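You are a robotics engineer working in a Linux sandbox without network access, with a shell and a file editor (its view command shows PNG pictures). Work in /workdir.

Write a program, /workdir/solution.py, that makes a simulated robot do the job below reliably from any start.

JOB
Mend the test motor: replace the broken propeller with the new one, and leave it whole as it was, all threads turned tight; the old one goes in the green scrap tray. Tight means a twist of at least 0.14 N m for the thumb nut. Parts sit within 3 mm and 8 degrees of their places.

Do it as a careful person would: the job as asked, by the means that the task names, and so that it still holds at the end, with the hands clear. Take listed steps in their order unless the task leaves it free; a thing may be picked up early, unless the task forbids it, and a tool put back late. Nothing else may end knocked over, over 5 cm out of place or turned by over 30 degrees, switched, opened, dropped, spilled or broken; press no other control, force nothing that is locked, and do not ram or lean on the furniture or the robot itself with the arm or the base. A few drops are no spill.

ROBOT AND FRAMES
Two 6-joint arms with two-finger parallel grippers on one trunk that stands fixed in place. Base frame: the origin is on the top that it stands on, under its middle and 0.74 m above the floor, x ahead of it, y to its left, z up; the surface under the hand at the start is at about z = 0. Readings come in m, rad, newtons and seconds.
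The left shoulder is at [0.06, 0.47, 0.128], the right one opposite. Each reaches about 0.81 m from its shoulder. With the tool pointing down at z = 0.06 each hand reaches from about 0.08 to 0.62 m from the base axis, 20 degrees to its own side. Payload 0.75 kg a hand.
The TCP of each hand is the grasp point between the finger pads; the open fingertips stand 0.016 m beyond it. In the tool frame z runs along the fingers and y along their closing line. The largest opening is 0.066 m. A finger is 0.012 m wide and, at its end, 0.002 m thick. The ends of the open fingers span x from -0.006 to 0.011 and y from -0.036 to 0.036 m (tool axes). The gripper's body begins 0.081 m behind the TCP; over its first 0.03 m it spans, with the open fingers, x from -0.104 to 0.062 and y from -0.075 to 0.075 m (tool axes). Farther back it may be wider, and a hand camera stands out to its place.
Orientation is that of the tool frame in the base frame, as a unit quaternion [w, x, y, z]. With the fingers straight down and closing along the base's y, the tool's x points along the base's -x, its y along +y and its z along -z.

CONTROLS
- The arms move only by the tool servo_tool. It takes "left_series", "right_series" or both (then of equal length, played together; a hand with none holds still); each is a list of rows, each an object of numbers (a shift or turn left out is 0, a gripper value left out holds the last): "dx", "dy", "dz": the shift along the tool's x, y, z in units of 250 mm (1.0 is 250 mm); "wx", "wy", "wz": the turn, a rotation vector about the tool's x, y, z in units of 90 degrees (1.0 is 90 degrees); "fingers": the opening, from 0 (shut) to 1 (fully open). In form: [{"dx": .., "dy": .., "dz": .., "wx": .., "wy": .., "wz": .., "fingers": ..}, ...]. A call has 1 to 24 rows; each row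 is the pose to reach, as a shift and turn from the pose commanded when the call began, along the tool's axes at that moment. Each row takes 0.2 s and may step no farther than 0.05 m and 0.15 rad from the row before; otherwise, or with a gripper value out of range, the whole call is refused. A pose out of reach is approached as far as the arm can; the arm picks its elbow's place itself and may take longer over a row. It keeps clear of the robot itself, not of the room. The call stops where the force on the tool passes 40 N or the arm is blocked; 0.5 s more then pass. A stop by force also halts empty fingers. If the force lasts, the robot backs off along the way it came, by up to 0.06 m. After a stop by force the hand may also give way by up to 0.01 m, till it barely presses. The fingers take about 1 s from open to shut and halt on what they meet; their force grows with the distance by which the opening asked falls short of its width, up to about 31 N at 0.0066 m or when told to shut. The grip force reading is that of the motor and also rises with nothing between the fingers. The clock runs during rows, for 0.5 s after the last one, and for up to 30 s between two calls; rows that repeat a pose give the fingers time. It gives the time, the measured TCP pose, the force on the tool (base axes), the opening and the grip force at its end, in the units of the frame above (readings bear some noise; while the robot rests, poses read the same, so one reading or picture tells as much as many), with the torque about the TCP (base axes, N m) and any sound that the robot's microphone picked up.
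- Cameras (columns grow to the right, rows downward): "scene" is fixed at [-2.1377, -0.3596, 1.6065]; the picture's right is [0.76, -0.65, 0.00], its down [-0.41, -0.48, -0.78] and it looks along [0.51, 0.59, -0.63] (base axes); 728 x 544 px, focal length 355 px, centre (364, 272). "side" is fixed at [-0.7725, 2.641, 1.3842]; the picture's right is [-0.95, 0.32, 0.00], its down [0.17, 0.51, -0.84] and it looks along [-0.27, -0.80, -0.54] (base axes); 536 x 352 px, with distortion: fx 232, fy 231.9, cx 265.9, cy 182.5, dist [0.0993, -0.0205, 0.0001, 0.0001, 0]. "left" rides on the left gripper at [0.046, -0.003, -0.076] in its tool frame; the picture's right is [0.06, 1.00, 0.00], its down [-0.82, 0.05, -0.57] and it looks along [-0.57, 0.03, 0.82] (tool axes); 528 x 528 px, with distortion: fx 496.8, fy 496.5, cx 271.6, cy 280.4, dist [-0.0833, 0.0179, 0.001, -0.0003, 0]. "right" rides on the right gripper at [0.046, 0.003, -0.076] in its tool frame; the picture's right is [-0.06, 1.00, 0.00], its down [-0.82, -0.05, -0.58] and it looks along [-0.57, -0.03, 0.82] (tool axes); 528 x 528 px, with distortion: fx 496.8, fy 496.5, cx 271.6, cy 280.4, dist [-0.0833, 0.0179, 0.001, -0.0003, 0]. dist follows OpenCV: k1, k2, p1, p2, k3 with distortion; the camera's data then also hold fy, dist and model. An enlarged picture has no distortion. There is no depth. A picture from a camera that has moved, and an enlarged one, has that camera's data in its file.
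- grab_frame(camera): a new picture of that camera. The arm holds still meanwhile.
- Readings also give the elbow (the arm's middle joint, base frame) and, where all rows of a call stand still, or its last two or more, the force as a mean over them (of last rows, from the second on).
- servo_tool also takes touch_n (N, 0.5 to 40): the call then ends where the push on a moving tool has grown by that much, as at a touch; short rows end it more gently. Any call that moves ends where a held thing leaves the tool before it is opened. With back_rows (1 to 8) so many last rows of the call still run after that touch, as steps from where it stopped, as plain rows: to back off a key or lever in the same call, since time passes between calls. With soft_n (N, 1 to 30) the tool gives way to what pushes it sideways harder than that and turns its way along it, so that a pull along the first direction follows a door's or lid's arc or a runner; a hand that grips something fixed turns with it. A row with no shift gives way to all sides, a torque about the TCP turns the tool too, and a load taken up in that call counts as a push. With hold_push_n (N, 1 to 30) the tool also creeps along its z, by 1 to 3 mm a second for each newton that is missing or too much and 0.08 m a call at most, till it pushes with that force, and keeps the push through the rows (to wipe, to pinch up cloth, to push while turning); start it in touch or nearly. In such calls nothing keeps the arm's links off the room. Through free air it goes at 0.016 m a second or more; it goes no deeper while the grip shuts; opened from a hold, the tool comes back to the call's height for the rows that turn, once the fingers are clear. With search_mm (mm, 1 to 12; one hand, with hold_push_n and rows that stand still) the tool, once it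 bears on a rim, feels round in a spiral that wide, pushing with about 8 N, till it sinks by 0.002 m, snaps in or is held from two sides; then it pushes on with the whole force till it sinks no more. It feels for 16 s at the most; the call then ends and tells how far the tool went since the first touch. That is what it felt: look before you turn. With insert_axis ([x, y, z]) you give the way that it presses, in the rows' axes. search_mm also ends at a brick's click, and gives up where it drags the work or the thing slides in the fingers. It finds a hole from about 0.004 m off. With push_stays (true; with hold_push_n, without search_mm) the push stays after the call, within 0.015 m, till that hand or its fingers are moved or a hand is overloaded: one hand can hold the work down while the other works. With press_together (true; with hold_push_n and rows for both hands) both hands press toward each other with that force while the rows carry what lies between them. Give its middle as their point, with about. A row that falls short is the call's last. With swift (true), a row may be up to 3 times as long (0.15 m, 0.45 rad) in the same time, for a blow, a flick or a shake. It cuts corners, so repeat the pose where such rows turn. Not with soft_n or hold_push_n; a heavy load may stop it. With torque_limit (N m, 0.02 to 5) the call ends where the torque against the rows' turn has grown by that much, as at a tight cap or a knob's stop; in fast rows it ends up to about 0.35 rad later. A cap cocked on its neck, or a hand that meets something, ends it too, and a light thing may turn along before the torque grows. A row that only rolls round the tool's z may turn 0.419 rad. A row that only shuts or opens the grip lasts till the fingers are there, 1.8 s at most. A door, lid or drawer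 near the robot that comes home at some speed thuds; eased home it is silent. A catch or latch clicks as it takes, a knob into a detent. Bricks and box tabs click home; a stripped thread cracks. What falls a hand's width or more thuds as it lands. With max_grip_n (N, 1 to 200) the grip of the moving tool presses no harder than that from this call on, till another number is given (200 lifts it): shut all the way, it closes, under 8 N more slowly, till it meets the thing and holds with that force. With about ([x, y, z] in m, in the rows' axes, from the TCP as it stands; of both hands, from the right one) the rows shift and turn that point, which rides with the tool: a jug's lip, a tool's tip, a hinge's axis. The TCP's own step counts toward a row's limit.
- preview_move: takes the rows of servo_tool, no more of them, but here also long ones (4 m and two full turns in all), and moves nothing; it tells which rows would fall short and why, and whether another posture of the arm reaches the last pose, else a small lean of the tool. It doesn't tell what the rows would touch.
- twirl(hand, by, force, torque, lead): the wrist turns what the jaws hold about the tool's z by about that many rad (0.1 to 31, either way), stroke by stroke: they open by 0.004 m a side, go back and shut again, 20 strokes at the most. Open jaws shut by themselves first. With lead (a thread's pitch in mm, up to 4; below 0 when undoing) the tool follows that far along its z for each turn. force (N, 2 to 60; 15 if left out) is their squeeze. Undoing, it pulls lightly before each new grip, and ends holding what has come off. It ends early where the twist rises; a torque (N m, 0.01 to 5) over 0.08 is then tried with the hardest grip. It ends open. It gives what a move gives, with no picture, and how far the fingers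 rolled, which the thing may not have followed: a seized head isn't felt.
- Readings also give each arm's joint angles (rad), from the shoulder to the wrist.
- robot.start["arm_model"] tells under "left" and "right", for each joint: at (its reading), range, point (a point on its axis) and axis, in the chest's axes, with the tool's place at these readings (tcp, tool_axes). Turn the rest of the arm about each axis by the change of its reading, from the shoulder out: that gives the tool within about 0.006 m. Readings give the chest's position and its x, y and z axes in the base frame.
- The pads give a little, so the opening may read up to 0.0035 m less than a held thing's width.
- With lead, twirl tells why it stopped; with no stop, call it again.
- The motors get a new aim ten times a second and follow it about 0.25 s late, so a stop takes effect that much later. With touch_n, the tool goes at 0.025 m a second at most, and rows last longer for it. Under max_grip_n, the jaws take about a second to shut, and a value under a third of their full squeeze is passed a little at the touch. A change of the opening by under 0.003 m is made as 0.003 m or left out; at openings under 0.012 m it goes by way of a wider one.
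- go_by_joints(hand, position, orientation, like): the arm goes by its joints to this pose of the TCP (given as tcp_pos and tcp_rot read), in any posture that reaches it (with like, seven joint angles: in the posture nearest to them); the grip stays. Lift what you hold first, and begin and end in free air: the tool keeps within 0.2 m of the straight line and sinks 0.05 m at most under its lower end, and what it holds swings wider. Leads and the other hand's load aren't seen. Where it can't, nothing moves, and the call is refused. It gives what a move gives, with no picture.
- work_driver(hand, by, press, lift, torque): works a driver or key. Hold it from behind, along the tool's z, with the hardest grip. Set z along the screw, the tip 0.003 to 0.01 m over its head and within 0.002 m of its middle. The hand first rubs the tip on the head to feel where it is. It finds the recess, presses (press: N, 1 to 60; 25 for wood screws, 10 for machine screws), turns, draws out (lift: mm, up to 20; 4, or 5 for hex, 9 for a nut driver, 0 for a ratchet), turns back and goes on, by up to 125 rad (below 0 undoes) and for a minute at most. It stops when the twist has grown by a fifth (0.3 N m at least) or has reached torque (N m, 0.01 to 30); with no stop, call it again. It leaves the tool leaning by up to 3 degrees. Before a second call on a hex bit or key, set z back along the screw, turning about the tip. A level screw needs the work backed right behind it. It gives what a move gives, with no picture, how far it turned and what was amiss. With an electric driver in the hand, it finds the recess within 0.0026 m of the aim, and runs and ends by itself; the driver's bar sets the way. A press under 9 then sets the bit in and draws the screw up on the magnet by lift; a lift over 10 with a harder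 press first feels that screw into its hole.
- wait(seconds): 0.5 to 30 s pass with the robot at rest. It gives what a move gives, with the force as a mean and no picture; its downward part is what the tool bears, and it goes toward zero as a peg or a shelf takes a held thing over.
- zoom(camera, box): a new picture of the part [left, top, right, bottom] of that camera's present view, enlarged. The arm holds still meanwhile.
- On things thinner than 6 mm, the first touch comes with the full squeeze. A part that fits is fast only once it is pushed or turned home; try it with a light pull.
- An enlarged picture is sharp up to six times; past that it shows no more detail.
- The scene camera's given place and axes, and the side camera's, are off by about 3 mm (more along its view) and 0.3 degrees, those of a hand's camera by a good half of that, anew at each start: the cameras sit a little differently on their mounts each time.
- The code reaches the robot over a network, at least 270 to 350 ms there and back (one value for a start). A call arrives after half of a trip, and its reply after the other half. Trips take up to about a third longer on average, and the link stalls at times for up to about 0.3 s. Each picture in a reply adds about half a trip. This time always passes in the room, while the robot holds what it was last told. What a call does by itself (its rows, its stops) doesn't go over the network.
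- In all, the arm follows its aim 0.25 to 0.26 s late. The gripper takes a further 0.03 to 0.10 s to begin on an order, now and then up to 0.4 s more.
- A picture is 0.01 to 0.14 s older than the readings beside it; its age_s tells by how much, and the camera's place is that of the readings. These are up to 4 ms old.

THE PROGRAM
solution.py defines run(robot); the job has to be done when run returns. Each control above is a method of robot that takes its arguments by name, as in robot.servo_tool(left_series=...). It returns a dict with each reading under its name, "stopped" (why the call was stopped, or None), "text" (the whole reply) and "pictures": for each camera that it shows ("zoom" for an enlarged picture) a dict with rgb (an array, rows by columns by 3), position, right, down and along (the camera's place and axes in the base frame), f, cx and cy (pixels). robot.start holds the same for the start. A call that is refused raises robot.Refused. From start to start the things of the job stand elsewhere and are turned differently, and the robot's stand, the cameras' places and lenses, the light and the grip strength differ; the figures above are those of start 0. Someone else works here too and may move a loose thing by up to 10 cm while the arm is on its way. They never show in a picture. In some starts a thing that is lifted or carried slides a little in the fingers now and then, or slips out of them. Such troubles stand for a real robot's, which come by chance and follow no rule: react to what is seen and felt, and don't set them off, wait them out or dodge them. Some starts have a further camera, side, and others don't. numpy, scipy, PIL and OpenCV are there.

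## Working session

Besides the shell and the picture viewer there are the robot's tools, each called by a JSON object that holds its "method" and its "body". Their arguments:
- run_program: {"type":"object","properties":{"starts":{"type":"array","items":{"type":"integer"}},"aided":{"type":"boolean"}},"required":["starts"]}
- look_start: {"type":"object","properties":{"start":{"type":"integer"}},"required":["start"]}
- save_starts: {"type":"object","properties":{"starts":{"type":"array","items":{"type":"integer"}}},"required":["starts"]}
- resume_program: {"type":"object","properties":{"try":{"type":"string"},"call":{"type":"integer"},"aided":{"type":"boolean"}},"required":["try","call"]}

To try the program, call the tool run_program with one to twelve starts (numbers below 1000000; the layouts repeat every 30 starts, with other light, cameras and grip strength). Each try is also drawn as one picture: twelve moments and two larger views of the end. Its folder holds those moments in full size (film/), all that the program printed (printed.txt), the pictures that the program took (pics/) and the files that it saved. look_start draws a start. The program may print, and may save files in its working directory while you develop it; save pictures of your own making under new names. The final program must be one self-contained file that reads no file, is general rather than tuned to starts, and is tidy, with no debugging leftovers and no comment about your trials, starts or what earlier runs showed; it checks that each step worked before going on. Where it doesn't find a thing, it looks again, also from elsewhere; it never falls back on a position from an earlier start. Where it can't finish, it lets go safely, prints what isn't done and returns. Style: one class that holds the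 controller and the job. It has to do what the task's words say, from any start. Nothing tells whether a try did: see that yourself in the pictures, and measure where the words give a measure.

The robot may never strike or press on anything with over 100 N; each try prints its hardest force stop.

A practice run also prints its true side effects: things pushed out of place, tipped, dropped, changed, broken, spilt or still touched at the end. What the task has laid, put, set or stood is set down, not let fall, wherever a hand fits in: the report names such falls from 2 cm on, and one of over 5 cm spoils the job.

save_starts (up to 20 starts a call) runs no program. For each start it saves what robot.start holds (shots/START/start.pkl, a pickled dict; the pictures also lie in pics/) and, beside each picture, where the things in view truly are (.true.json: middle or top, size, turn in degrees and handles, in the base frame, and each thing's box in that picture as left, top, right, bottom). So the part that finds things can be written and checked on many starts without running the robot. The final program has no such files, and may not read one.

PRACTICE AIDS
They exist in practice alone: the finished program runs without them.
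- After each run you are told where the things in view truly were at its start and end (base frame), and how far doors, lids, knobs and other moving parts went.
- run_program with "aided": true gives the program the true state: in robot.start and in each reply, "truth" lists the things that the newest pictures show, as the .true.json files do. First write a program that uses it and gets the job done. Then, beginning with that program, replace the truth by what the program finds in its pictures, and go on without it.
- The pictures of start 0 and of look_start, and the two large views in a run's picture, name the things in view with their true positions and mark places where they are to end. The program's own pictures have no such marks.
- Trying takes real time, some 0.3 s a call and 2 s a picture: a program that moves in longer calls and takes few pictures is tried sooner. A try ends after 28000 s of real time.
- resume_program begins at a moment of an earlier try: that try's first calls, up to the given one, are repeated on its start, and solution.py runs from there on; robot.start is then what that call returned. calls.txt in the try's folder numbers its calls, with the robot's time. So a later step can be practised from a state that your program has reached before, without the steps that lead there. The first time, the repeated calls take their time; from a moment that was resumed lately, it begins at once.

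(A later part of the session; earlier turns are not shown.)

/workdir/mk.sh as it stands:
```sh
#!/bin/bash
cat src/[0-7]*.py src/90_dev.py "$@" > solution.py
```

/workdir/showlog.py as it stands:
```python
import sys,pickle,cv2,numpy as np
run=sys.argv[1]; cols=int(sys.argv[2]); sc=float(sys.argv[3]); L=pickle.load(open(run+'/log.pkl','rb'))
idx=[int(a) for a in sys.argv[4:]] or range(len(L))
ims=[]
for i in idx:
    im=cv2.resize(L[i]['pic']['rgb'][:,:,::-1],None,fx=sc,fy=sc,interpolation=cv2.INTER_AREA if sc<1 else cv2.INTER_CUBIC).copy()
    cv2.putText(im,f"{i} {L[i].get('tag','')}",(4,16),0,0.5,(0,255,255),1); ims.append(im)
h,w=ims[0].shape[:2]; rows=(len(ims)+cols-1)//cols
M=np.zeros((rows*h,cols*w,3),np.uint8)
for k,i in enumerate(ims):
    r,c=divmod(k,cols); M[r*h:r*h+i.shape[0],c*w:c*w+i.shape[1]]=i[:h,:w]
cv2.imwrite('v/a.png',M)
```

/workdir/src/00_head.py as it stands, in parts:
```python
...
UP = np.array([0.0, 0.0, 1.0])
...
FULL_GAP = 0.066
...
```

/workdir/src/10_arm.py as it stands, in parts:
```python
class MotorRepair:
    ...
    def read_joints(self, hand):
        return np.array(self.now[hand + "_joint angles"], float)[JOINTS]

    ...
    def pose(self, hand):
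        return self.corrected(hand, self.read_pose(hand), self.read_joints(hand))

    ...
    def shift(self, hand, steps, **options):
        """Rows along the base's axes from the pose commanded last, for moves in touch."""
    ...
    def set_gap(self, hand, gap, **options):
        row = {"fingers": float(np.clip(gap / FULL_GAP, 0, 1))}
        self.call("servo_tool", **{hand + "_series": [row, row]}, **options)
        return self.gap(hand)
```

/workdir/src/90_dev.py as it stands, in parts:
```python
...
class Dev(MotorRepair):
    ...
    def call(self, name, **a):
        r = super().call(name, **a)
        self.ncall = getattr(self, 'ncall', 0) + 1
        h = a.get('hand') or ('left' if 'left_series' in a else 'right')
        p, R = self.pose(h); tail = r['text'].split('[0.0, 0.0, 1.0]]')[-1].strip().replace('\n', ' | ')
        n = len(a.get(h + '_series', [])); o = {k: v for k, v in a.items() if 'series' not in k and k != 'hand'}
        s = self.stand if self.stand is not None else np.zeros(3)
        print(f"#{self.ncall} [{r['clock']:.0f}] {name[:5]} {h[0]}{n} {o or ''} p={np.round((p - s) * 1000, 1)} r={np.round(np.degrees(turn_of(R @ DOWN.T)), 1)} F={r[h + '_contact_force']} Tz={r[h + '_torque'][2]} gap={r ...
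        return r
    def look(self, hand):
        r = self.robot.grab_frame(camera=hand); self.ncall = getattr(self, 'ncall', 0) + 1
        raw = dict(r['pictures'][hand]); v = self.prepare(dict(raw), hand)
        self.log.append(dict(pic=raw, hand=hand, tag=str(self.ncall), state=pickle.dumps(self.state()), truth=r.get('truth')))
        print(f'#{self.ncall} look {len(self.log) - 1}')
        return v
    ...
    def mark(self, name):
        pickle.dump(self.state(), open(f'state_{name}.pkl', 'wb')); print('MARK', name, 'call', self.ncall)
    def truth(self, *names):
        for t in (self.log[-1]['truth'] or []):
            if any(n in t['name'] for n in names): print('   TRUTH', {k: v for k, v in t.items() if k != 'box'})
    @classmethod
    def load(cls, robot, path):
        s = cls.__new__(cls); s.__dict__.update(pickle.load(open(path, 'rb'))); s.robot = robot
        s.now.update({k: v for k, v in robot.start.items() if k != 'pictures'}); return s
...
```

{"method": "resume_program", "body": {"try": "008_start0", "call": 60, "aided": true}}

```text
start 0: the program ran to its end; ended at 111 s after 23 calls; force stops 0; side effects: ms nut is still touched; picture: runs/009_start0/film.png
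truly, at the start (base frame, m): drive plate middle [0.39, -0.04, 0.111], turned -90.0 degrees; new propeller middle [0.262, -0.224, 0.03], turned 34.0 degrees; spinner cone middle [0.39, -0.04, 0.154], turned -90.0 degrees; broken propeller middle [0.39, -0.033, 0.119], turned -90.0 degrees; scrap top [0.35, 0.19, 0.004], turned -90.0 degrees; peg block middle [0.262, -0.224, 0.016], turned 34.0 degrees; green scrap tray middle [0.35, 0.19, 0.018], turned -90.0 degrees; motor test stand middle [0.39, -0.04, 0.079], turned -90.0 degrees; receiver pack middle [0.32, 0.36, 0.015], turned -86.0 degrees; leaflet middle [0.609, -0.009, 0.133], turned -92.0 degrees; radio receiver middle [0.44, 0.36, 0.01], turned -93.0 degrees
truly, at the end (base frame, m): drive plate middle [0.39, -0.04, 0.111], turned -89.0 degrees; new propeller middle [0.262, -0.224, 0.03], turned 34.0 degrees; prop washer middle [0.39, -0.04, 0.129], turned -89.0 degrees; thumb nut middle [0.39, -0.04, 0.139], turned 7.0 degrees; spinner cone middle [0.193, -0.098, 0.026], turned -89.0 degrees; broken propeller middle [0.39, -0.033, 0.119], turned -89.0 degrees; scrap top [0.35, 0.19, 0.004], turned -90.0 degrees; motor test stand middle [0.39, -0.04, 0.079], turned -90.0 degrees; leaflet middle [0.609, -0.009, 0.133], turned -92.0 degrees; peg block middle [0.262, -0.224, 0.016], turned 34.0 degrees; green scrap tray middle [0.35, 0.19, 0.018], turned -90.0 degrees; receiver pack middle [0.32, 0.36, 0.015], turned -86.0 degrees; radio receiver middle [0.44, 0.36, 0.01], turned -93.0 degrees; small parts board middle [0.26, 0.572, 0.012], turned -90.0 degrees; radio bay middle [0.42, 0.57, 0.041], turned -90.0 degrees
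.01] | left_torque: [0.06, -0.02, 0.06] | left_finger_gap: 0.066 | left_grasp_force: 0.0 | left_joint angles: [0.77, -0.307, 0.0, 1.721, 0.01, 1.716, 0.764] | left_elbow: [0.0362, 0.4929, 0.4321] | right_tcp_pos: [0.3895, -0.0406, 0.1462] | right_tcp_rot: [0.005, 0.086, 0.996, -0.012] | right_contact_force: [4.0, 6.3, 7.0] | right_mean force: [4.14, 6.57, 6.6] | right_torque: [-0.25, 0.14, -0.26] | right_finger_gap: 0.0247 | right_grasp_force: 31.3 | right_joint angles: [0.923, 0.742, 0.0, 0.707, -0.021, 1.709, 1.093] | right_elbow: [0.209, -0.273, 0.309] | right joints allow a turn about the tool's z of: [1.92, -4.014] | chest position: [-0.0, 0.0001, 0.1281] | chest axes: [[1.0, 0.0, 0.0001], [0.0, 1.0, 0.0], [-0.0001, 0.0, 1.0]]
      j7 1.093 T [-0.25, 0.14, -0.26]
#76 [100] servo r4  p=[ -1.1   0.9 149.2] r=[ -0.4   0.1 -10.3] F=[0.8, 1.9, 0.2] Tz=-0.34 gap=24.7 gf=31.3 
      j7 1.082 T [-0.13, 0.02, -0.34]
#77 [102] servo r4  p=[ -1.1   0.9 149.2] r=[-0.4  0.1 -9.6] F=[0.2, -0.2, 0.6] Tz=-0.31 gap=24.7 gf=31.3 
      j7 1.072 T [-0.11, 0.0, -0.31]
#78 look 1
   TRUTH {'name': 'thumb nut', 'centre': [0.39, -0.04, 0.138], 'size': [0.027, 0.026, 0.012], 'yaw': -85.0, 'tilt': 0, 'foot_top_z': [0.132, 0.144]}
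#79 [104] servo r6  p=[ -1.1   0.4 149.3] r=[-0.3  0.1 13.8] F=[-1.5, -2.6, 1.1] Tz=-0.06 gap=24.7 gf=31.3 
      j7 0.661 T [0.04, -0.05, -0.06]
#80 [106] servo r6  p=[ -1.1   0.1 149.3] r=[-0.4  0.3 36.8] F=[-2.8, -4.1, -0.8] Tz=-0.1 gap=24.7 gf=31.3 
      j7 0.26 T [-0.06, -0.14, -0.1]
#81 [108] servo r6  p=[ -0.7  -0.2 149.4] r=[-0.5  0.5 59.7] F=[-7.3, -9.0, 0.4] Tz=-0.11 gap=24.7 gf=30.7 
      j7 -0.14 T [0.04, -0.12, -0.11]
#82 [110] servo r6  p=[ -0.4  -0.4 149.6] r=[-0.4  0.8 82.5] F=[-6.2, -8.9, 0.1] Tz=-0.1 gap=24.7 gf=30.5 
      j7 -0.538 T [0.04, -0.29, -0.1]
#83 look 2
   track 40 41 [-1.35  0.64 -0.45 -0.1  -0.36  0.11]
   TRUTH {'name': 'new propeller', 'centre': [0.262, -0.224, 0.03], 'size': [0.229, 0.023, 0.012], 'yaw': 34.0, 'tilt': 0, 'foot_top_z': [0.024, 0.036]}
   TRUTH {'name': 'prop washer', 'centre': [0.39, -0.04, 0.129], 'size': [0.026, 0.025, 0.007], 'yaw': -89.0, 'tilt': 0, 'foot_top_z': [0.125, 0.132]}
   TRUTH {'name': 'thumb nut', 'centre': [0.39, -0.04, 0.139], 'size': [0.027, 0.026, 0.012], 'yaw': 7.0, 'tilt': 0, 'foot_top_z': [0.133, 0.145]}
   TRUTH {'name': 'broken propeller', 'centre': [0.39, -0.033, 0.119], 'size': [0.216, 0.023, 0.012], 'yaw': -89.0, 'tilt': 0, 'foot_top_z': [0.113, 0.125]}
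MARK d call 83
```

```bash
cd /workdir && cat runs/009_start0/printed.txt
```

```text
#61 [75] servo l8  p=[-134.8  324.6  279.8] r=[-0.5 -0.  -0.4] F=[2.0, -3.4, 2.0] Tz=0.04 gap=66.0 gf=0.1 
#62 [77] servo r5  p=[ -0.9   0.4 151.5] r=[ -0.3   0.3 -16.3] F=[-2.6, -3.1, -0.1] Tz=0.08 gap=35.8 gf=0.1 
      j7 1.189 T [-0.01, 0.04, 0.08]
#63 [78] servo r5  p=[ -0.4   1.2 151.5] r=[ -0.1   0.2 -17.5] F=[1.0, 1.1, 1.7] Tz=0.09 gap=35.8 gf=0.1 
      j7 1.211 T [-0.05, 0.07, 0.09]
#64 [80] servo r6  p=[ -0.9   0.7 148.7] r=[ -0.5   0.4 -15.9] F=[-3.7, -4.7, -1.8] Tz=-0.05 gap=35.8 gf=0.0 
      j7 1.183 T [0.1, 0.01, -0.05]
#65 [82] servo r5  p=[ -1.    0.6 148.8] r=[ -0.4   0.2 -14.7] F=[-4.1, -6.3, -1.4] Tz=-0.05 gap=35.8 gf=0.1 
      j7 1.162 T [0.04, 0.01, -0.05]
#66 [84] servo r2  p=[ -1.    1.  148.9] r=[ -0.4   0.2 -14.7] F=[-1.6, -3.5, 0.0] Tz=-0.06 gap=24.7 gf=30.9 
#67 look 0
   track 81 85 [-0.05  0.11  0.25 -0.02 -0.07 -0.14]
MARK e call 67
#68 [86] servo r4  p=[ -1.    1.  149.2] r=[ -0.5   0.2 -14.8] F=[-4.5, -5.0, 0.0] Tz=-0.25 gap=24.7 gf=31.0 
      j7 1.161 T [0.04, -0.01, -0.25]
#69 [88] servo r4  p=[ -1.    1.  149.2] r=[ -0.5   0.2 -14.2] F=[-4.4, -5.8, 0.6] Tz=-0.3 gap=24.7 gf=30.8 
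      j7 1.15 T [0.08, -0.06, -0.3]
#70 [90] servo r4  p=[ -1.    1.  149.2] r=[ -0.5   0.2 -13.6] F=[-5.2, -5.0, 0.7] Tz=-0.31 gap=24.7 gf=30.9 
      j7 1.14 T [0.03, -0.02, -0.31]
#71 [92] servo r4  p=[ -1.1   1.  149.2] r=[ -0.5   0.2 -12.9] F=[-4.7, -5.4, -0.2] Tz=-0.26 gap=24.7 gf=30.9 
      j7 1.129 T [0.2, -0.05, -0.26]
#72 [93] servo r4  p=[ -1.1   1.  149.2] r=[ -0.6   0.3 -12.3] F=[-5.5, -7.8, 0.1] Tz=-0.32 gap=24.7 gf=31.1 
      j7 1.117 T [0.25, -0.03, -0.32]
#73 [95] servo r4  p=[ -1.1   1.  149.2] r=[ -0.5   0.2 -12.1] F=[-5.4, -7.7, 0.3] Tz=-0.31 gap=24.7 gf=31.0 
      j7 1.114 T [0.27, -0.09, -0.31]
#74 [96] servo r4  p=[ -1.1   1.  149.2] r=[ -0.6   0.3 -11.5] F=[-5.2, -7.2, -0.2] Tz=-0.31 gap=24.7 gf=30.9 
      j7 1.103 T [0.29, -0.04, -0.31]
#75 [98] servo r4  p=[ -1.1   0.9 149.1] r=[ -0.4   0.  -10.9] F=[4.0, 6.3, 7.0] Tz=-0.26 gap=24.7 gf=31.3 clock: 98.2 | left_tcp_pos: [0.2489, 0.2842, 0.2792] | left_tcp_rot: [0.001, 0.003, 1.0, -0.008] | left_contact_force: [1.1, -1.1, 0.4] | left_mean force: [0.6, -1.19, 1.01] | left_torque: [0.06, -0.02, 0.06] | left_finger_gap: 0.066 | left_grasp_force: 0.0 | left_joint angles: [0.77, -0.307, 0.0, 1.721, 0.01, 1.716, 0.764] | left_elbow: [0.0362, 0.4929, 0.4321] | right_tcp_pos: [0.3895, -0.0406, 0.1462] | right_tcp_rot: [0.005, 0.086, 0.996, -0.012] | right_contact_force: [4.0, 6.3, 7.0] | right_mean force: [4.14, 6.57, 6.6] | right_torque: [-0.25, 0.14, -0.26] | right_finger_gap: 0.0247 | right_grasp_force: 31.3 | right_joint angles: [0.923, 0.742, 0.0, 0.707, -0.021, 1.709, 1.093] | right_elbow: [0.209, -0.273, 0.309] | right joints allow a turn about the tool's z of: [1.92, -4.014] | chest position: [-0.0, 0.0001, 0.1281] | chest axes: [[1.0, 0.0, 0.0001], [0.0, 1.0, 0.0], [-0.0001, 0.0, 1.0]]
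      j7 1.093 T [-0.25, 0.14, -0.26]
#76 [100] servo r4  p=[ -1.1   0.9 149.2] r=[ -0.4   0.1 -10.3] F=[0.8, 1.9, 0.2] Tz=-0.34 gap=24.7 gf=31.3 
      j7 1.082 T [-0.13, 0.02, -0.34]
#77 [102] servo r4  p=[ -1.1   0.9 149.2] r=[-0.4  0.1 -9.6] F=[0.2, -0.2, 0.6] Tz=-0.31 gap=24.7 gf=31.3 
      j7 1.072 T [-0.11, 0.0, -0.31]
#78 look 1
   TRUTH {'name': 'thumb nut', 'centre': [0.39, -0.04, 0.138], 'size': [0.027, 0.026, 0.012], 'yaw': -85.0, 'tilt': 0, 'foot_top_z': [0.132, 0.144]}
#79 [104] servo r6  p=[ -1.1   0.4 149.3] r=[-0.3  0.1 13.8] F=[-1.5, -2.6, 1.1] Tz=-0.06 gap=24.7 gf=31.3 
      j7 0.661 T [0.04, -0.05, -0.06]
#80 [106] servo r6  p=[ -1.1   0.1 149.3] r=[-0.4  0.3 36.8] F=[-2.8, -4.1, -0.8] Tz=-0.1 gap=24.7 gf=31.3 
      j7 0.26 T [-0.06, -0.14, -0.1]
#81 [108] servo r6  p=[ -0.7  -0.2 149.4] r=[-0.5  0.5 59.7] F=[-7.3, -9.0, 0.4] Tz=-0.11 gap=24.7 gf=30.7 
      j7 -0.14 T [0.04, -0.12, -0.11]
#82 [110] servo r6  p=[ -0.4  -0.4 149.6] r=[-0.4  0.8 82.5] F=[-6.2, -8.9, 0.1] Tz=-0.1 gap=24.7 gf=30.5 
      j7 -0.538 T [0.04, -0.29, -0.1]
#83 look 2
   track 40 41 [-1.35  0.64 -0.45 -0.1  -0.36  0.11]
   TRUTH {'name': 'new propeller', 'centre': [0.262, -0.224, 0.03], 'size': [0.229, 0.023, 0.012], 'yaw': 34.0, 'tilt': 0, 'foot_top_z': [0.024, 0.036]}
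   TRUTH {'name': 'prop washer', 'centre': [0.39, -0.04, 0.129], 'size': [0.026, 0.025, 0.007], 'yaw': -89.0, 'tilt': 0, 'foot_top_z': [0.125, 0.132]}
   TRUTH {'name': 'thumb nut', 'centre': [0.39, -0.04, 0.139], 'size': [0.027, 0.026, 0.012], 'yaw': 7.0, 'tilt': 0, 'foot_top_z': [0.133, 0.145]}
   TRUTH {'name': 'broken propeller', 'centre': [0.39, -0.033, 0.119], 'size': [0.216, 0.023, 0.012], 'yaw': -89.0, 'tilt': 0, 'foot_top_z': [0.113, 0.125]}
MARK d call 83
```

```bash
cd /workdir && python3 - <<'EOF'
import re
s=open('src/90_dev.py').read()
s=s.replace("""tail = r['text'].split('[0.0, 0.0, 1.0]]')[-1].strip().replace('\\n', ' | ')""","""tail = ' | '.join(r['text'].split('chest axes')[-1].strip().split('\\n')[1:])""")
s=s.replace("""if any(n in t['name'] for n in names): print('   TRUTH', {k: v for k, v in t.items() if k != 'box'})""","""if any(n in t['name'] for n in names): print('   TRUTH', t['name'], t.get('centre'), 'yaw', t.get('yaw'), 'tilt', t.get('tilt'), t.get('foot_top_z'))""")
s=s.replace("""gf={r[h + '_grasp_force']} {tail}""","""gf={r[h + '_grasp_force']} j7={r[h + '_joint angles'][6]} {tail}""")
open('src/90_dev.py','w').write(s)
EOF
cat > x3.py <<'EOF'
def roll(j,h,by,lead=0,gap=None,**o):
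    n=int(abs(by)/0.41)+1
    rows=[dict(wz=float(by*k/n/(np.pi/2)),dz=float(lead*by*k/n/(2*np.pi)/.25)) for k in range(1,n+1)]
    try: return j.call('servo_tool',**{h+'_series':rows},**o)
    except j.robot.Refused as e:
        print('refused',e)
        rows=[dict(wz=r['wz']) for r in rows]
        return j.call('servo_tool',**{h+'_series':rows},**o)
def experiment(robot):
    j=Dev.load(robot,'/workdir/runs/009_start0/state_d.pkl'); h='right'; S=j.stand
    q7=lambda: j.read_joints(h)[5]
    roll(j,h,-2.6-q7(),0.0015); j.look(h); j.truth('nut')
    for k in range(4):
        j.set_gap(h,0.038); roll(j,h,2.6-q7()); j.set_gap(h,0); j.look(h); j.truth('nut')
        roll(j,h,-2.6-q7(),0.0015); j.look(h); j.truth('nut')
        j.mark('f%d'%k)
EOF
./mk.sh x3.py
```

```text
(no output)
```

{"method": "resume_program", "body": {"try": "009_start0", "call": 83, "aided": true}}

```text
start 0: the program ran to its end; ended at 159 s after 26 calls; force stops 0; side effects: ms nut is still touched; picture: runs/010_start0/film.png
truly, at the start (base frame, m): drive plate middle [0.39, -0.04, 0.111], turned -90.0 degrees; new propeller middle [0.262, -0.224, 0.03], turned 34.0 degrees; spinner cone middle [0.39, -0.04, 0.154], turned -90.0 degrees; broken propeller middle [0.39, -0.033, 0.119], turned -90.0 degrees; scrap top [0.35, 0.19, 0.004], turned -90.0 degrees; peg block middle [0.262, -0.224, 0.016], turned 34.0 degrees; green scrap tray middle [0.35, 0.19, 0.018], turned -90.0 degrees; motor test stand middle [0.39, -0.04, 0.079], turned -90.0 degrees; receiver pack middle [0.32, 0.36, 0.015], turned -86.0 degrees; leaflet middle [0.609, -0.009, 0.133], turned -92.0 degrees; radio receiver middle [0.44, 0.36, 0.01], turned -93.0 degrees
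truly, at the end (base frame, m): drive plate middle [0.39, -0.04, 0.111], turned -89.0 degrees; new propeller middle [0.262, -0.224, 0.03], turned 34.0 degrees; prop washer middle [0.39, -0.04, 0.129], turned -153.0 degrees; thumb nut middle [0.39, -0.04, 0.143], turned -132.0 degrees; spinner cone middle [0.193, -0.098, 0.026], turned -89.0 degrees; broken propeller middle [0.39, -0.033, 0.119], turned -89.0 degrees; scrap top [0.35, 0.19, 0.004], turned -90.0 degrees; motor test stand middle [0.39, -0.04, 0.079], turned -90.0 degrees; leaflet middle [0.609, -0.009, 0.133], turned -92.0 degrees; peg block middle [0.262, -0.224, 0.016], turned 34.0 degrees; green scrap tray middle [0.35, 0.19, 0.018], turned -90.0 degrees; receiver pack middle [0.32, 0.36, 0.015], turned -86.0 degrees; radio receiver middle [0.44, 0.36, 0.01], turned -93.0 degrees; small parts board middle [0.26, 0.572, 0.012], turned -90.0 degrees; radio bay middle [0.42, 0.57, 0.041], turned -90.0 degrees
0.3  -0.7 -96.6] F=[2.3, 1.4, 0.9] Tz=0.07 gap=37.9 gf=0.0 j7=2.59 
#88 [120] servo r2  p=[ -0.9   1.4 148. ] r=[ -0.3  -0.6 -97. ] F=[1.3, -0.5, 0.3] Tz=0.06 gap=25.2 gf=31.1 j7=2.597 
#89 look 1
   TRUTH thumb nut [0.39, -0.04, 0.139] yaw 126.0 tilt 0 [0.133, 0.145]
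#90 [124] servo r13  p=[ -0.1   1.4 149. ] r=[   0.3   -0.7 -159.6] F=[1.7, 1.6, 2.3] Tz=-0.12 gap=25.0 gf=30.5 j7=-2.594 
#91 look 2
   TRUTH thumb nut [0.39, -0.04, 0.14] yaw 60.0 tilt 0 [0.134, 0.146]
MARK f0 call 91
#92 [126] servo r2  p=[ -0.1   1.4 149. ] r=[   0.4   -0.8 -159.3] F=[-0.2, -1.0, -0.6] Tz=-0.06 gap=37.9 gf=0.2 j7=-2.599 
#93 [130] servo r13  p=[ -1.9  -0.4 149.1] r=[ -0.8  -0.9 -96.4] F=[-4.3, -5.6, -2.5] Tz=0.04 gap=37.9 gf=0.0 j7=2.585 
#94 [131] servo r2  p=[ -0.8  -0.5 149.4] r=[ -0.7  -0.6 -97. ] F=[-2.6, -7.0, -0.1] Tz=0.09 gap=25.7 gf=30.7 j7=2.595 
#95 look 3
   TRUTH thumb nut [0.39, -0.04, 0.14] yaw 59.0 tilt 0 [0.134, 0.146]
#96 [135] servo r13  p=[ -2.6   0.6 150.3] r=[  -0.4   -1.3 -159.9] F=[2.0, 1.7, 2.4] Tz=-0.1 gap=25.7 gf=31.0 j7=-2.587 
#97 look 4
   TRUTH thumb nut [0.39, -0.04, 0.141] yaw -4.0 tilt 0 [0.135, 0.147]
MARK f1 call 97
#98 [138] servo r2  p=[ -2.6   0.4 150.3] r=[  -0.3   -1.4 -159.7] F=[-1.2, -1.0, -0.2] Tz=-0.01 gap=37.7 gf=0.1 j7=-2.592 
#99 [141] servo r13  p=[ -2.4   1.6 150.5] r=[ -0.5  -0.4 -96. ] F=[-2.0, -2.8, -1.7] Tz=0.05 gap=37.7 gf=0.0 j7=2.58 
#100 [142] servo r2  p=[ -0.9   0.8 150.9] r=[ -0.3  -0.6 -96.6] F=[-5.1, -7.4, 0.0] Tz=0.05 gap=25.9 gf=31.3 j7=2.59 
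#101 look 5
   TRUTH thumb nut [0.39, -0.04, 0.141] yaw -5.0 tilt 0 [0.135, 0.147]
#102 [146] servo r13  p=[ -1.1   0.9 151.9] r=[   0.2   -0.7 -160.2] F=[-1.3, -2.5, -1.2] Tz=-0.08 gap=25.9 gf=30.8 j7=-2.583 
#103 look 6
   TRUTH thumb nut [0.39, -0.04, 0.142] yaw -68.0 tilt 0 [0.136, 0.148]
MARK f2 call 103
#104 [149] servo r2  p=[ -1.2   0.7 152. ] r=[   0.2   -0.9 -159.8] F=[-0.4, -0.9, -0.3] Tz=0.01 gap=37.9 gf=0.1 j7=-2.59 
#105 [153] servo r13  p=[ -1.6   1.2 148.7] r=[ -0.4  -0.5 -96. ] F=[4.5, 5.5, 1.8] Tz=0.05 gap=37.9 gf=0.0 j7=2.581 
#106 [154] servo r2  p=[ -0.9  -0.3 149.1] r=[ -0.6  -0.8 -96.6] F=[-4.7, -8.4, -1.4] Tz=0.1 gap=25.2 gf=30.9 j7=2.59 
#107 look 7
   TRUTH thumb nut [0.39, -0.04, 0.142] yaw -69.0 tilt 0 [0.136, 0.148]
#108 [158] servo r13  p=[ -1.9   0.6 150. ] r=[  -0.5   -1.4 -160.3] F=[-0.4, -0.9, -0.6] Tz=-0.09 gap=25.2 gf=31.2 j7=-2.581 
#109 look 8
   TRUTH thumb nut [0.39, -0.04, 0.143] yaw -132.0 tilt 0 [0.137, 0.149]
MARK f3 call 109
```

```bash
cd /workdir && cat runs/010_start0/printed.txt; python3 showlog.py runs/010_start0 5 0.6
```

```text
#84 [113] servo r6  p=[  0.1   1.2 149.5] r=[   0.6   -0.6 -159.6] F=[1.3, 1.4, 0.6] Tz=-0.11 gap=24.7 gf=31.6 j7=-2.595 
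#85 look 0
   TRUTH thumb nut [0.39, -0.04, 0.139] yaw 126.0 tilt 0 [0.133, 0.145]
#86 [115] servo r2  p=[  0.1   0.9 146.9] r=[   0.3   -0.8 -159. ] F=[3.7, 5.6, 2.2] Tz=-0.04 gap=37.9 gf=0.1 j7=-2.604 
#87 [118] servo r13  p=[ -1.3   0.5 148.6] r=[ -0.3  -0.7 -96.6] F=[2.3, 1.4, 0.9] Tz=0.07 gap=37.9 gf=0.0 j7=2.59 
#88 [120] servo r2  p=[ -0.9   1.4 148. ] r=[ -0.3  -0.6 -97. ] F=[1.3, -0.5, 0.3] Tz=0.06 gap=25.2 gf=31.1 j7=2.597 
#89 look 1
   TRUTH thumb nut [0.39, -0.04, 0.139] yaw 126.0 tilt 0 [0.133, 0.145]
#90 [124] servo r13  p=[ -0.1   1.4 149. ] r=[   0.3   -0.7 -159.6] F=[1.7, 1.6, 2.3] Tz=-0.12 gap=25.0 gf=30.5 j7=-2.594 
#91 look 2
   TRUTH thumb nut [0.39, -0.04, 0.14] yaw 60.0 tilt 0 [0.134, 0.146]
MARK f0 call 91
#92 [126] servo r2  p=[ -0.1   1.4 149. ] r=[   0.4   -0.8 -159.3] F=[-0.2, -1.0, -0.6] Tz=-0.06 gap=37.9 gf=0.2 j7=-2.599 
#93 [130] servo r13  p=[ -1.9  -0.4 149.1] r=[ -0.8  -0.9 -96.4] F=[-4.3, -5.6, -2.5] Tz=0.04 gap=37.9 gf=0.0 j7=2.585 
#94 [131] servo r2  p=[ -0.8  -0.5 149.4] r=[ -0.7  -0.6 -97. ] F=[-2.6, -7.0, -0.1] Tz=0.09 gap=25.7 gf=30.7 j7=2.595 
#95 look 3
   TRUTH thumb nut [0.39, -0.04, 0.14] yaw 59.0 tilt 0 [0.134, 0.146]
#96 [135] servo r13  p=[ -2.6   0.6 150.3] r=[  -0.4   -1.3 -159.9] F=[2.0, 1.7, 2.4] Tz=-0.1 gap=25.7 gf=31.0 j7=-2.587 
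#97 look 4
   TRUTH thumb nut [0.39, -0.04, 0.141] yaw -4.0 tilt 0 [0.135, 0.147]
MARK f1 call 97
#98 [138] servo r2  p=[ -2.6   0.4 150.3] r=[  -0.3   -1.4 -159.7] F=[-1.2, -1.0, -0.2] Tz=-0.01 gap=37.7 gf=0.1 j7=-2.592 
#99 [141] servo r13  p=[ -2.4   1.6 150.5] r=[ -0.5  -0.4 -96. ] F=[-2.0, -2.8, -1.7] Tz=0.05 gap=37.7 gf=0.0 j7=2.58 
#100 [142] servo r2  p=[ -0.9   0.8 150.9] r=[ -0.3  -0.6 -96.6] F=[-5.1, -7.4, 0.0] Tz=0.05 gap=25.9 gf=31.3 j7=2.59 
#101 look 5
   TRUTH thumb nut [0.39, -0.04, 0.141] yaw -5.0 tilt 0 [0.135, 0.147]
#102 [146] servo r13  p=[ -1.1   0.9 151.9] r=[   0.2   -0.7 -160.2] F=[-1.3, -2.5, -1.2] Tz=-0.08 gap=25.9 gf=30.8 j7=-2.583 
#103 look 6
   TRUTH thumb nut [0.39, -0.04, 0.142] yaw -68.0 tilt 0 [0.136, 0.148]
MARK f2 call 103
#104 [149] servo r2  p=[ -1.2   0.7 152. ] r=[   0.2   -0.9 -159.8] F=[-0.4, -0.9, -0.3] Tz=0.01 gap=37.9 gf=0.1 j7=-2.59 
#105 [153] servo r13  p=[ -1.6   1.2 148.7] r=[ -0.4  -0.5 -96. ] F=[4.5, 5.5, 1.8] Tz=0.05 gap=37.9 gf=0.0 j7=2.581 
#106 [154] servo r2  p=[ -0.9  -0.3 149.1] r=[ -0.6  -0.8 -96.6] F=[-4.7, -8.4, -1.4] Tz=0.1 gap=25.2 gf=30.9 j7=2.59 
#107 look 7
   TRUTH thumb nut [0.39, -0.04, 0.142] yaw -69.0 tilt 0 [0.136, 0.148]
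#108 [158] servo r13  p=[ -1.9   0.6 150. ] r=[  -0.5   -1.4 -160.3] F=[-0.4, -0.9, -0.6] Tz=-0.09 gap=25.2 gf=31.2 j7=-2.581 
#109 look 8
   TRUTH thumb nut [0.39, -0.04, 0.143] yaw -132.0 tilt 0 [0.137, 0.149]
MARK f3 call 109
```

View /workdir/v/a.png

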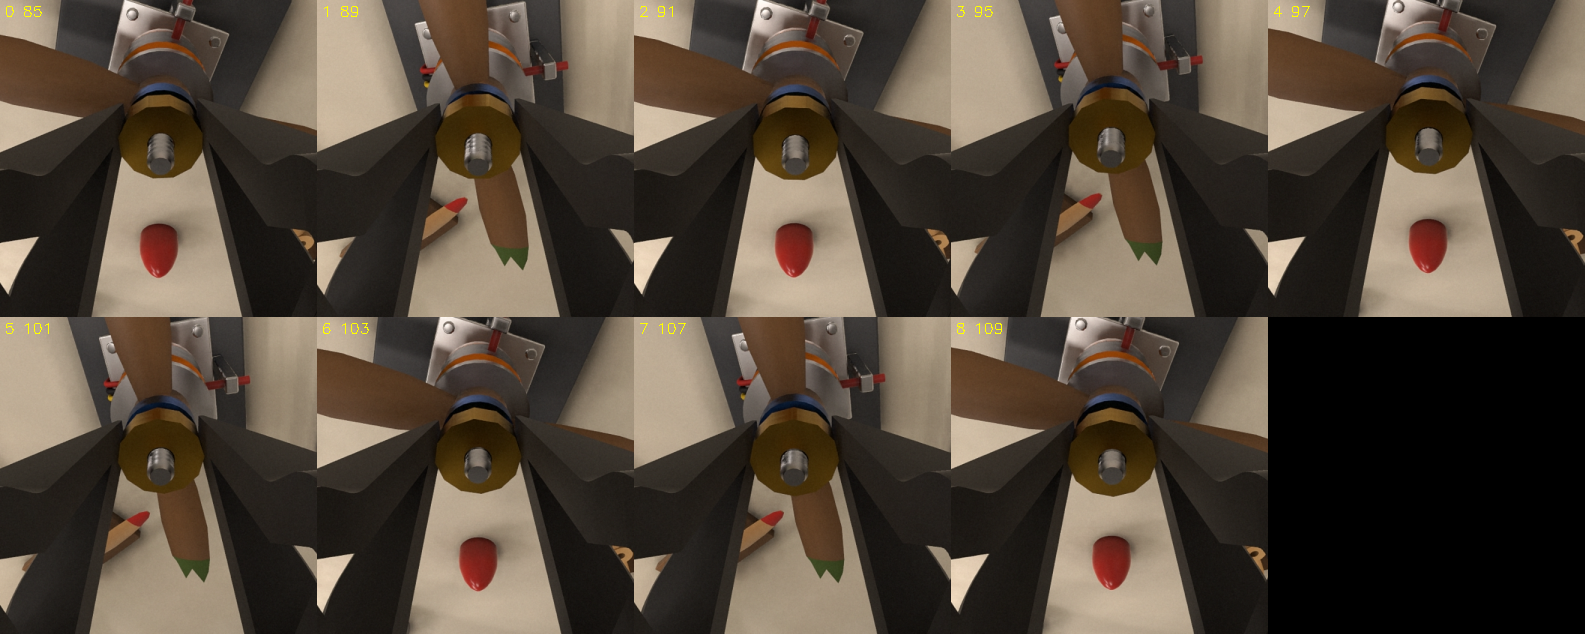

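```bash
cd /workdir && cat > x3.py <<'EOF'
def stroke(j,h,by,shift,gap,**o):
    n=int(abs(by)/0.41)+1; f=gap/FULL_GAP; s=j.pose(h)[1].T@shift/.25
    rows=[dict(fingers=f)]+[dict(wz=float(by*k/n/(np.pi/2)),dx=float(s[0]*k/n),dy=float(s[1]*k/n),dz=float(s[2]*k/n)) for k in range(1,n+1)]
    return j.call('servo_tool',**{h+'_series':rows},**o)
def experiment(robot):
    j=Dev.load(robot,'/workdir/runs/010_start0/state_f3.pkl'); h='right'; S=j.stand
    q7=lambda: j.read_joints(h)[5]
    z=0.152+0.0049
    for k in range(22):
        stroke(j,h,2.8-q7(),UP*np.clip(z-j.pose(h)[0][2],-.004,.004)*.7,0.038)
        stroke(j,h,-2.8-q7(),UP*0.0011,0); z+=0.0011
        z0=j.pose(h)[0][2]
        j.shift(h,[UP*.004,UP*.008]); z1=j.pose(h)[0][2]
        j.look(h); j.truth('nut','washer')
        j.mark('g%d'%k)
        if z1-z0>0.003: break
        j.shift(h,[-UP*.004,-UP*.008])
EOF
./mk.sh x3.py
```

```text
(no output)
```

{"method": "resume_program", "body": {"try": "010_start0", "call": 109, "aided": true}}

```text
start 0: the program ran to its end; ended at 194 s after 14 calls; force stops 0; side effects: ms nut is still touched; picture: runs/011_start0/film.png
truly, at the start (base frame, m): drive plate middle [0.39, -0.04, 0.111], turned -90.0 degrees; new propeller middle [0.262, -0.224, 0.03], turned 34.0 degrees; spinner cone middle [0.39, -0.04, 0.154], turned -90.0 degrees; broken propeller middle [0.39, -0.033, 0.119], turned -90.0 degrees; scrap top [0.35, 0.19, 0.004], turned -90.0 degrees; peg block middle [0.262, -0.224, 0.016], turned 34.0 degrees; green scrap tray middle [0.35, 0.19, 0.018], turned -90.0 degrees; motor test stand middle [0.39, -0.04, 0.079], turned -90.0 degrees; receiver pack middle [0.32, 0.36, 0.015], turned -86.0 degrees; leaflet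 middle [0.609, -0.009, 0.133], turned -92.0 degrees; radio receiver middle [0.44, 0.36, 0.01], turned -93.0 degrees
truly, at the end (base frame, m): drive plate middle [0.39, -0.04, 0.111], turned -89.0 degrees; new propeller middle [0.262, -0.224, 0.03], turned 34.0 degrees; prop washer middle [0.39, -0.04, 0.129], turned -153.0 degrees; thumb nut middle [0.389, -0.04, 0.159], turned 101.0 degrees; spinner cone middle [0.193, -0.098, 0.026], turned -89.0 degrees; broken propeller middle [0.39, -0.033, 0.119], turned -89.0 degrees; scrap top [0.35, 0.19, 0.004], turned -90.0 degrees; motor test stand middle [0.39, -0.04, 0.079], turned -90.0 degrees; leaflet middle [0.609, -0.009, 0.133], turned -92.0 degrees; peg block middle [0.262, -0.224, 0.016], turned 34.0 degrees; receiver pack middle [0.32, 0.36, 0.015], turned -86.0 degrees; green scrap tray middle [0.35, 0.19, 0.018], turned -90.0 degrees; clamp bar middle [0.26, 0.49, 0.022], turned -90.0 degrees; radio receiver middle [0.44, 0.36, 0.01], turned -93.0 degrees; small parts board middle [0.26, 0.572, 0.012], turned -90.0 degrees; radio bay middle [0.42, 0.57, 0.041], turned -90.0 degrees
#110 [163] servo r15  p=[ -2.7   1.3 154.5] r=[  -0.6   -0.5 -107.1] F=[-3.5, -4.7, -2.8] Tz=0.04 gap=38.4 gf=0.2 j7=2.775 
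#111 [167] servo r15  p=[ -1.2   1.  155.8] r=[  -0.    -1.  -149.4] F=[0.1, -0.9, 0.4] Tz=-0.11 gap=25.7 gf=30.9 j7=-2.772 
#112 [168] servo r2  p=[ -1.2   1.  155.9] r=[  -0.6   -1.2 -148.9] F=[-4.8, -8.3, -13.3] Tz=-0.09 gap=25.7 gf=30.7 j7=-2.78 
#113 look 0
   TRUTH prop washer [0.39, -0.04, 0.129] yaw -153.0 tilt 0 [0.125, 0.132]
   TRUTH thumb nut [0.39, -0.04, 0.144] yaw -174.0 tilt 0 [0.138, 0.15]
MARK g0 call 113
#114 [170] servo r2  p=[ -1.2   1.  155.8] r=[  -0.4   -1.1 -148.9] F=[5.1, 4.7, 6.5] Tz=-0.03 gap=25.7 gf=31.1 j7=-2.78 
#115 [175] servo r15  p=[ -1.1   1.6 154.1] r=[  -0.6   -0.8 -107.7] F=[4.8, 5.2, 2.3] Tz=0.07 gap=37.7 gf=0.0 j7=2.784 
#116 [179] servo r15  p=[ -0.5   1.6 154.7] r=[  -0.3   -1.4 -149.3] F=[-0.3, -2.0, 0.2] Tz=-0.09 gap=24.7 gf=31.1 j7=-2.773 
#117 [181] servo r2  p=[ -1.2   1.4 155.3] r=[  -0.9   -1.7 -148.8] F=[-5.3, -7.4, -11.9] Tz=-0.08 gap=24.7 gf=30.9 j7=-2.782 
#118 look 1
   TRUTH prop washer [0.389, -0.04, 0.129] yaw -153.0 tilt 0 [0.125, 0.132]
   TRUTH thumb nut [0.39, -0.04, 0.146] yaw 141.0 tilt 0 [0.14, 0.152]
MARK g1 call 118
#119 [182] servo r2  p=[ -0.7   1.4 154.9] r=[  -0.6   -1.2 -148.8] F=[6.7, 9.0, 3.6] Tz=-0.06 gap=24.7 gf=30.9 j7=-2.782 
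#120 [187] servo r15  p=[ -1.    2.  157.9] r=[  -0.6   -0.8 -107.6] F=[4.0, 4.9, 0.7] Tz=0.0 gap=37.7 gf=0.0 j7=2.782 
#121 [192] servo r15  p=[ -0.1   1.7 162.6] r=[   0.1   -0.7 -149.1] F=[4.6, 3.9, 1.5] Tz=-0.08 gap=24.7 gf=30.9 j7=-2.777 
#122 [193] servo r2  p=[ -0.4   1.  170.7] r=[   0.5   -0.4 -148.7] F=[-3.6, -6.4, -5.1] Tz=-0.02 gap=24.7 gf=31.1 j7=-2.784 
#123 look 2
   TRUTH prop washer [0.39, -0.04, 0.129] yaw -153.0 tilt 0 [0.125, 0.132]
   TRUTH thumb nut [0.389, -0.04, 0.159] yaw 101.0 tilt 1 [0.153, 0.165]
MARK g2 call 123
```

```bash
cd /workdir && cat runs/011_start0/printed.txt | cut -c1-170; python3 showlog.py runs/011_start0 6 0.5
```

```text
#110 [163] servo r15  p=[ -2.7   1.3 154.5] r=[  -0.6   -0.5 -107.1] F=[-3.5, -4.7, -2.8] Tz=0.04 gap=38.4 gf=0.2 j7=2.775 
#111 [167] servo r15  p=[ -1.2   1.  155.8] r=[  -0.    -1.  -149.4] F=[0.1, -0.9, 0.4] Tz=-0.11 gap=25.7 gf=30.9 j7=-2.772 
#112 [168] servo r2  p=[ -1.2   1.  155.9] r=[  -0.6   -1.2 -148.9] F=[-4.8, -8.3, -13.3] Tz=-0.09 gap=25.7 gf=30.7 j7=-2.78 
#113 look 0
   TRUTH prop washer [0.39, -0.04, 0.129] yaw -153.0 tilt 0 [0.125, 0.132]
   TRUTH thumb nut [0.39, -0.04, 0.144] yaw -174.0 tilt 0 [0.138, 0.15]
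MARK g0 call 113
#114 [170] servo r2  p=[ -1.2   1.  155.8] r=[  -0.4   -1.1 -148.9] F=[5.1, 4.7, 6.5] Tz=-0.03 gap=25.7 gf=31.1 j7=-2.78 
#115 [175] servo r15  p=[ -1.1   1.6 154.1] r=[  -0.6   -0.8 -107.7] F=[4.8, 5.2, 2.3] Tz=0.07 gap=37.7 gf=0.0 j7=2.784 
#116 [179] servo r15  p=[ -0.5   1.6 154.7] r=[  -0.3   -1.4 -149.3] F=[-0.3, -2.0, 0.2] Tz=-0.09 gap=24.7 gf=31.1 j7=-2.773 
#117 [181] servo r2  p=[ -1.2   1.4 155.3] r=[  -0.9   -1.7 -148.8] F=[-5.3, -7.4, -11.9] Tz=-0.08 gap=24.7 gf=30.9 j7=-2.782 
#118 look 1
   TRUTH prop washer [0.389, -0.04, 0.129] yaw -153.0 tilt 0 [0.125, 0.132]
   TRUTH thumb nut [0.39, -0.04, 0.146] yaw 141.0 tilt 0 [0.14, 0.152]
MARK g1 call 118
#119 [182] servo r2  p=[ -0.7   1.4 154.9] r=[  -0.6   -1.2 -148.8] F=[6.7, 9.0, 3.6] Tz=-0.06 gap=24.7 gf=30.9 j7=-2.782 
#120 [187] servo r15  p=[ -1.    2.  157.9] r=[  -0.6   -0.8 -107.6] F=[4.0, 4.9, 0.7] Tz=0.0 gap=37.7 gf=0.0 j7=2.782 
#121 [192] servo r15  p=[ -0.1   1.7 162.6] r=[   0.1   -0.7 -149.1] F=[4.6, 3.9, 1.5] Tz=-0.08 gap=24.7 gf=30.9 j7=-2.777 
#122 [193] servo r2  p=[ -0.4   1.  170.7] r=[   0.5   -0.4 -148.7] F=[-3.6, -6.4, -5.1] Tz=-0.02 gap=24.7 gf=31.1 j7=-2.784 
#123 look 2
   TRUTH prop washer [0.39, -0.04, 0.129] yaw -153.0 tilt 0 [0.125, 0.132]
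   TRUTH thumb nut [0.389, -0.04, 0.159] yaw 101.0 tilt 1 [0.153, 0.165]
MARK g2 call 123
```

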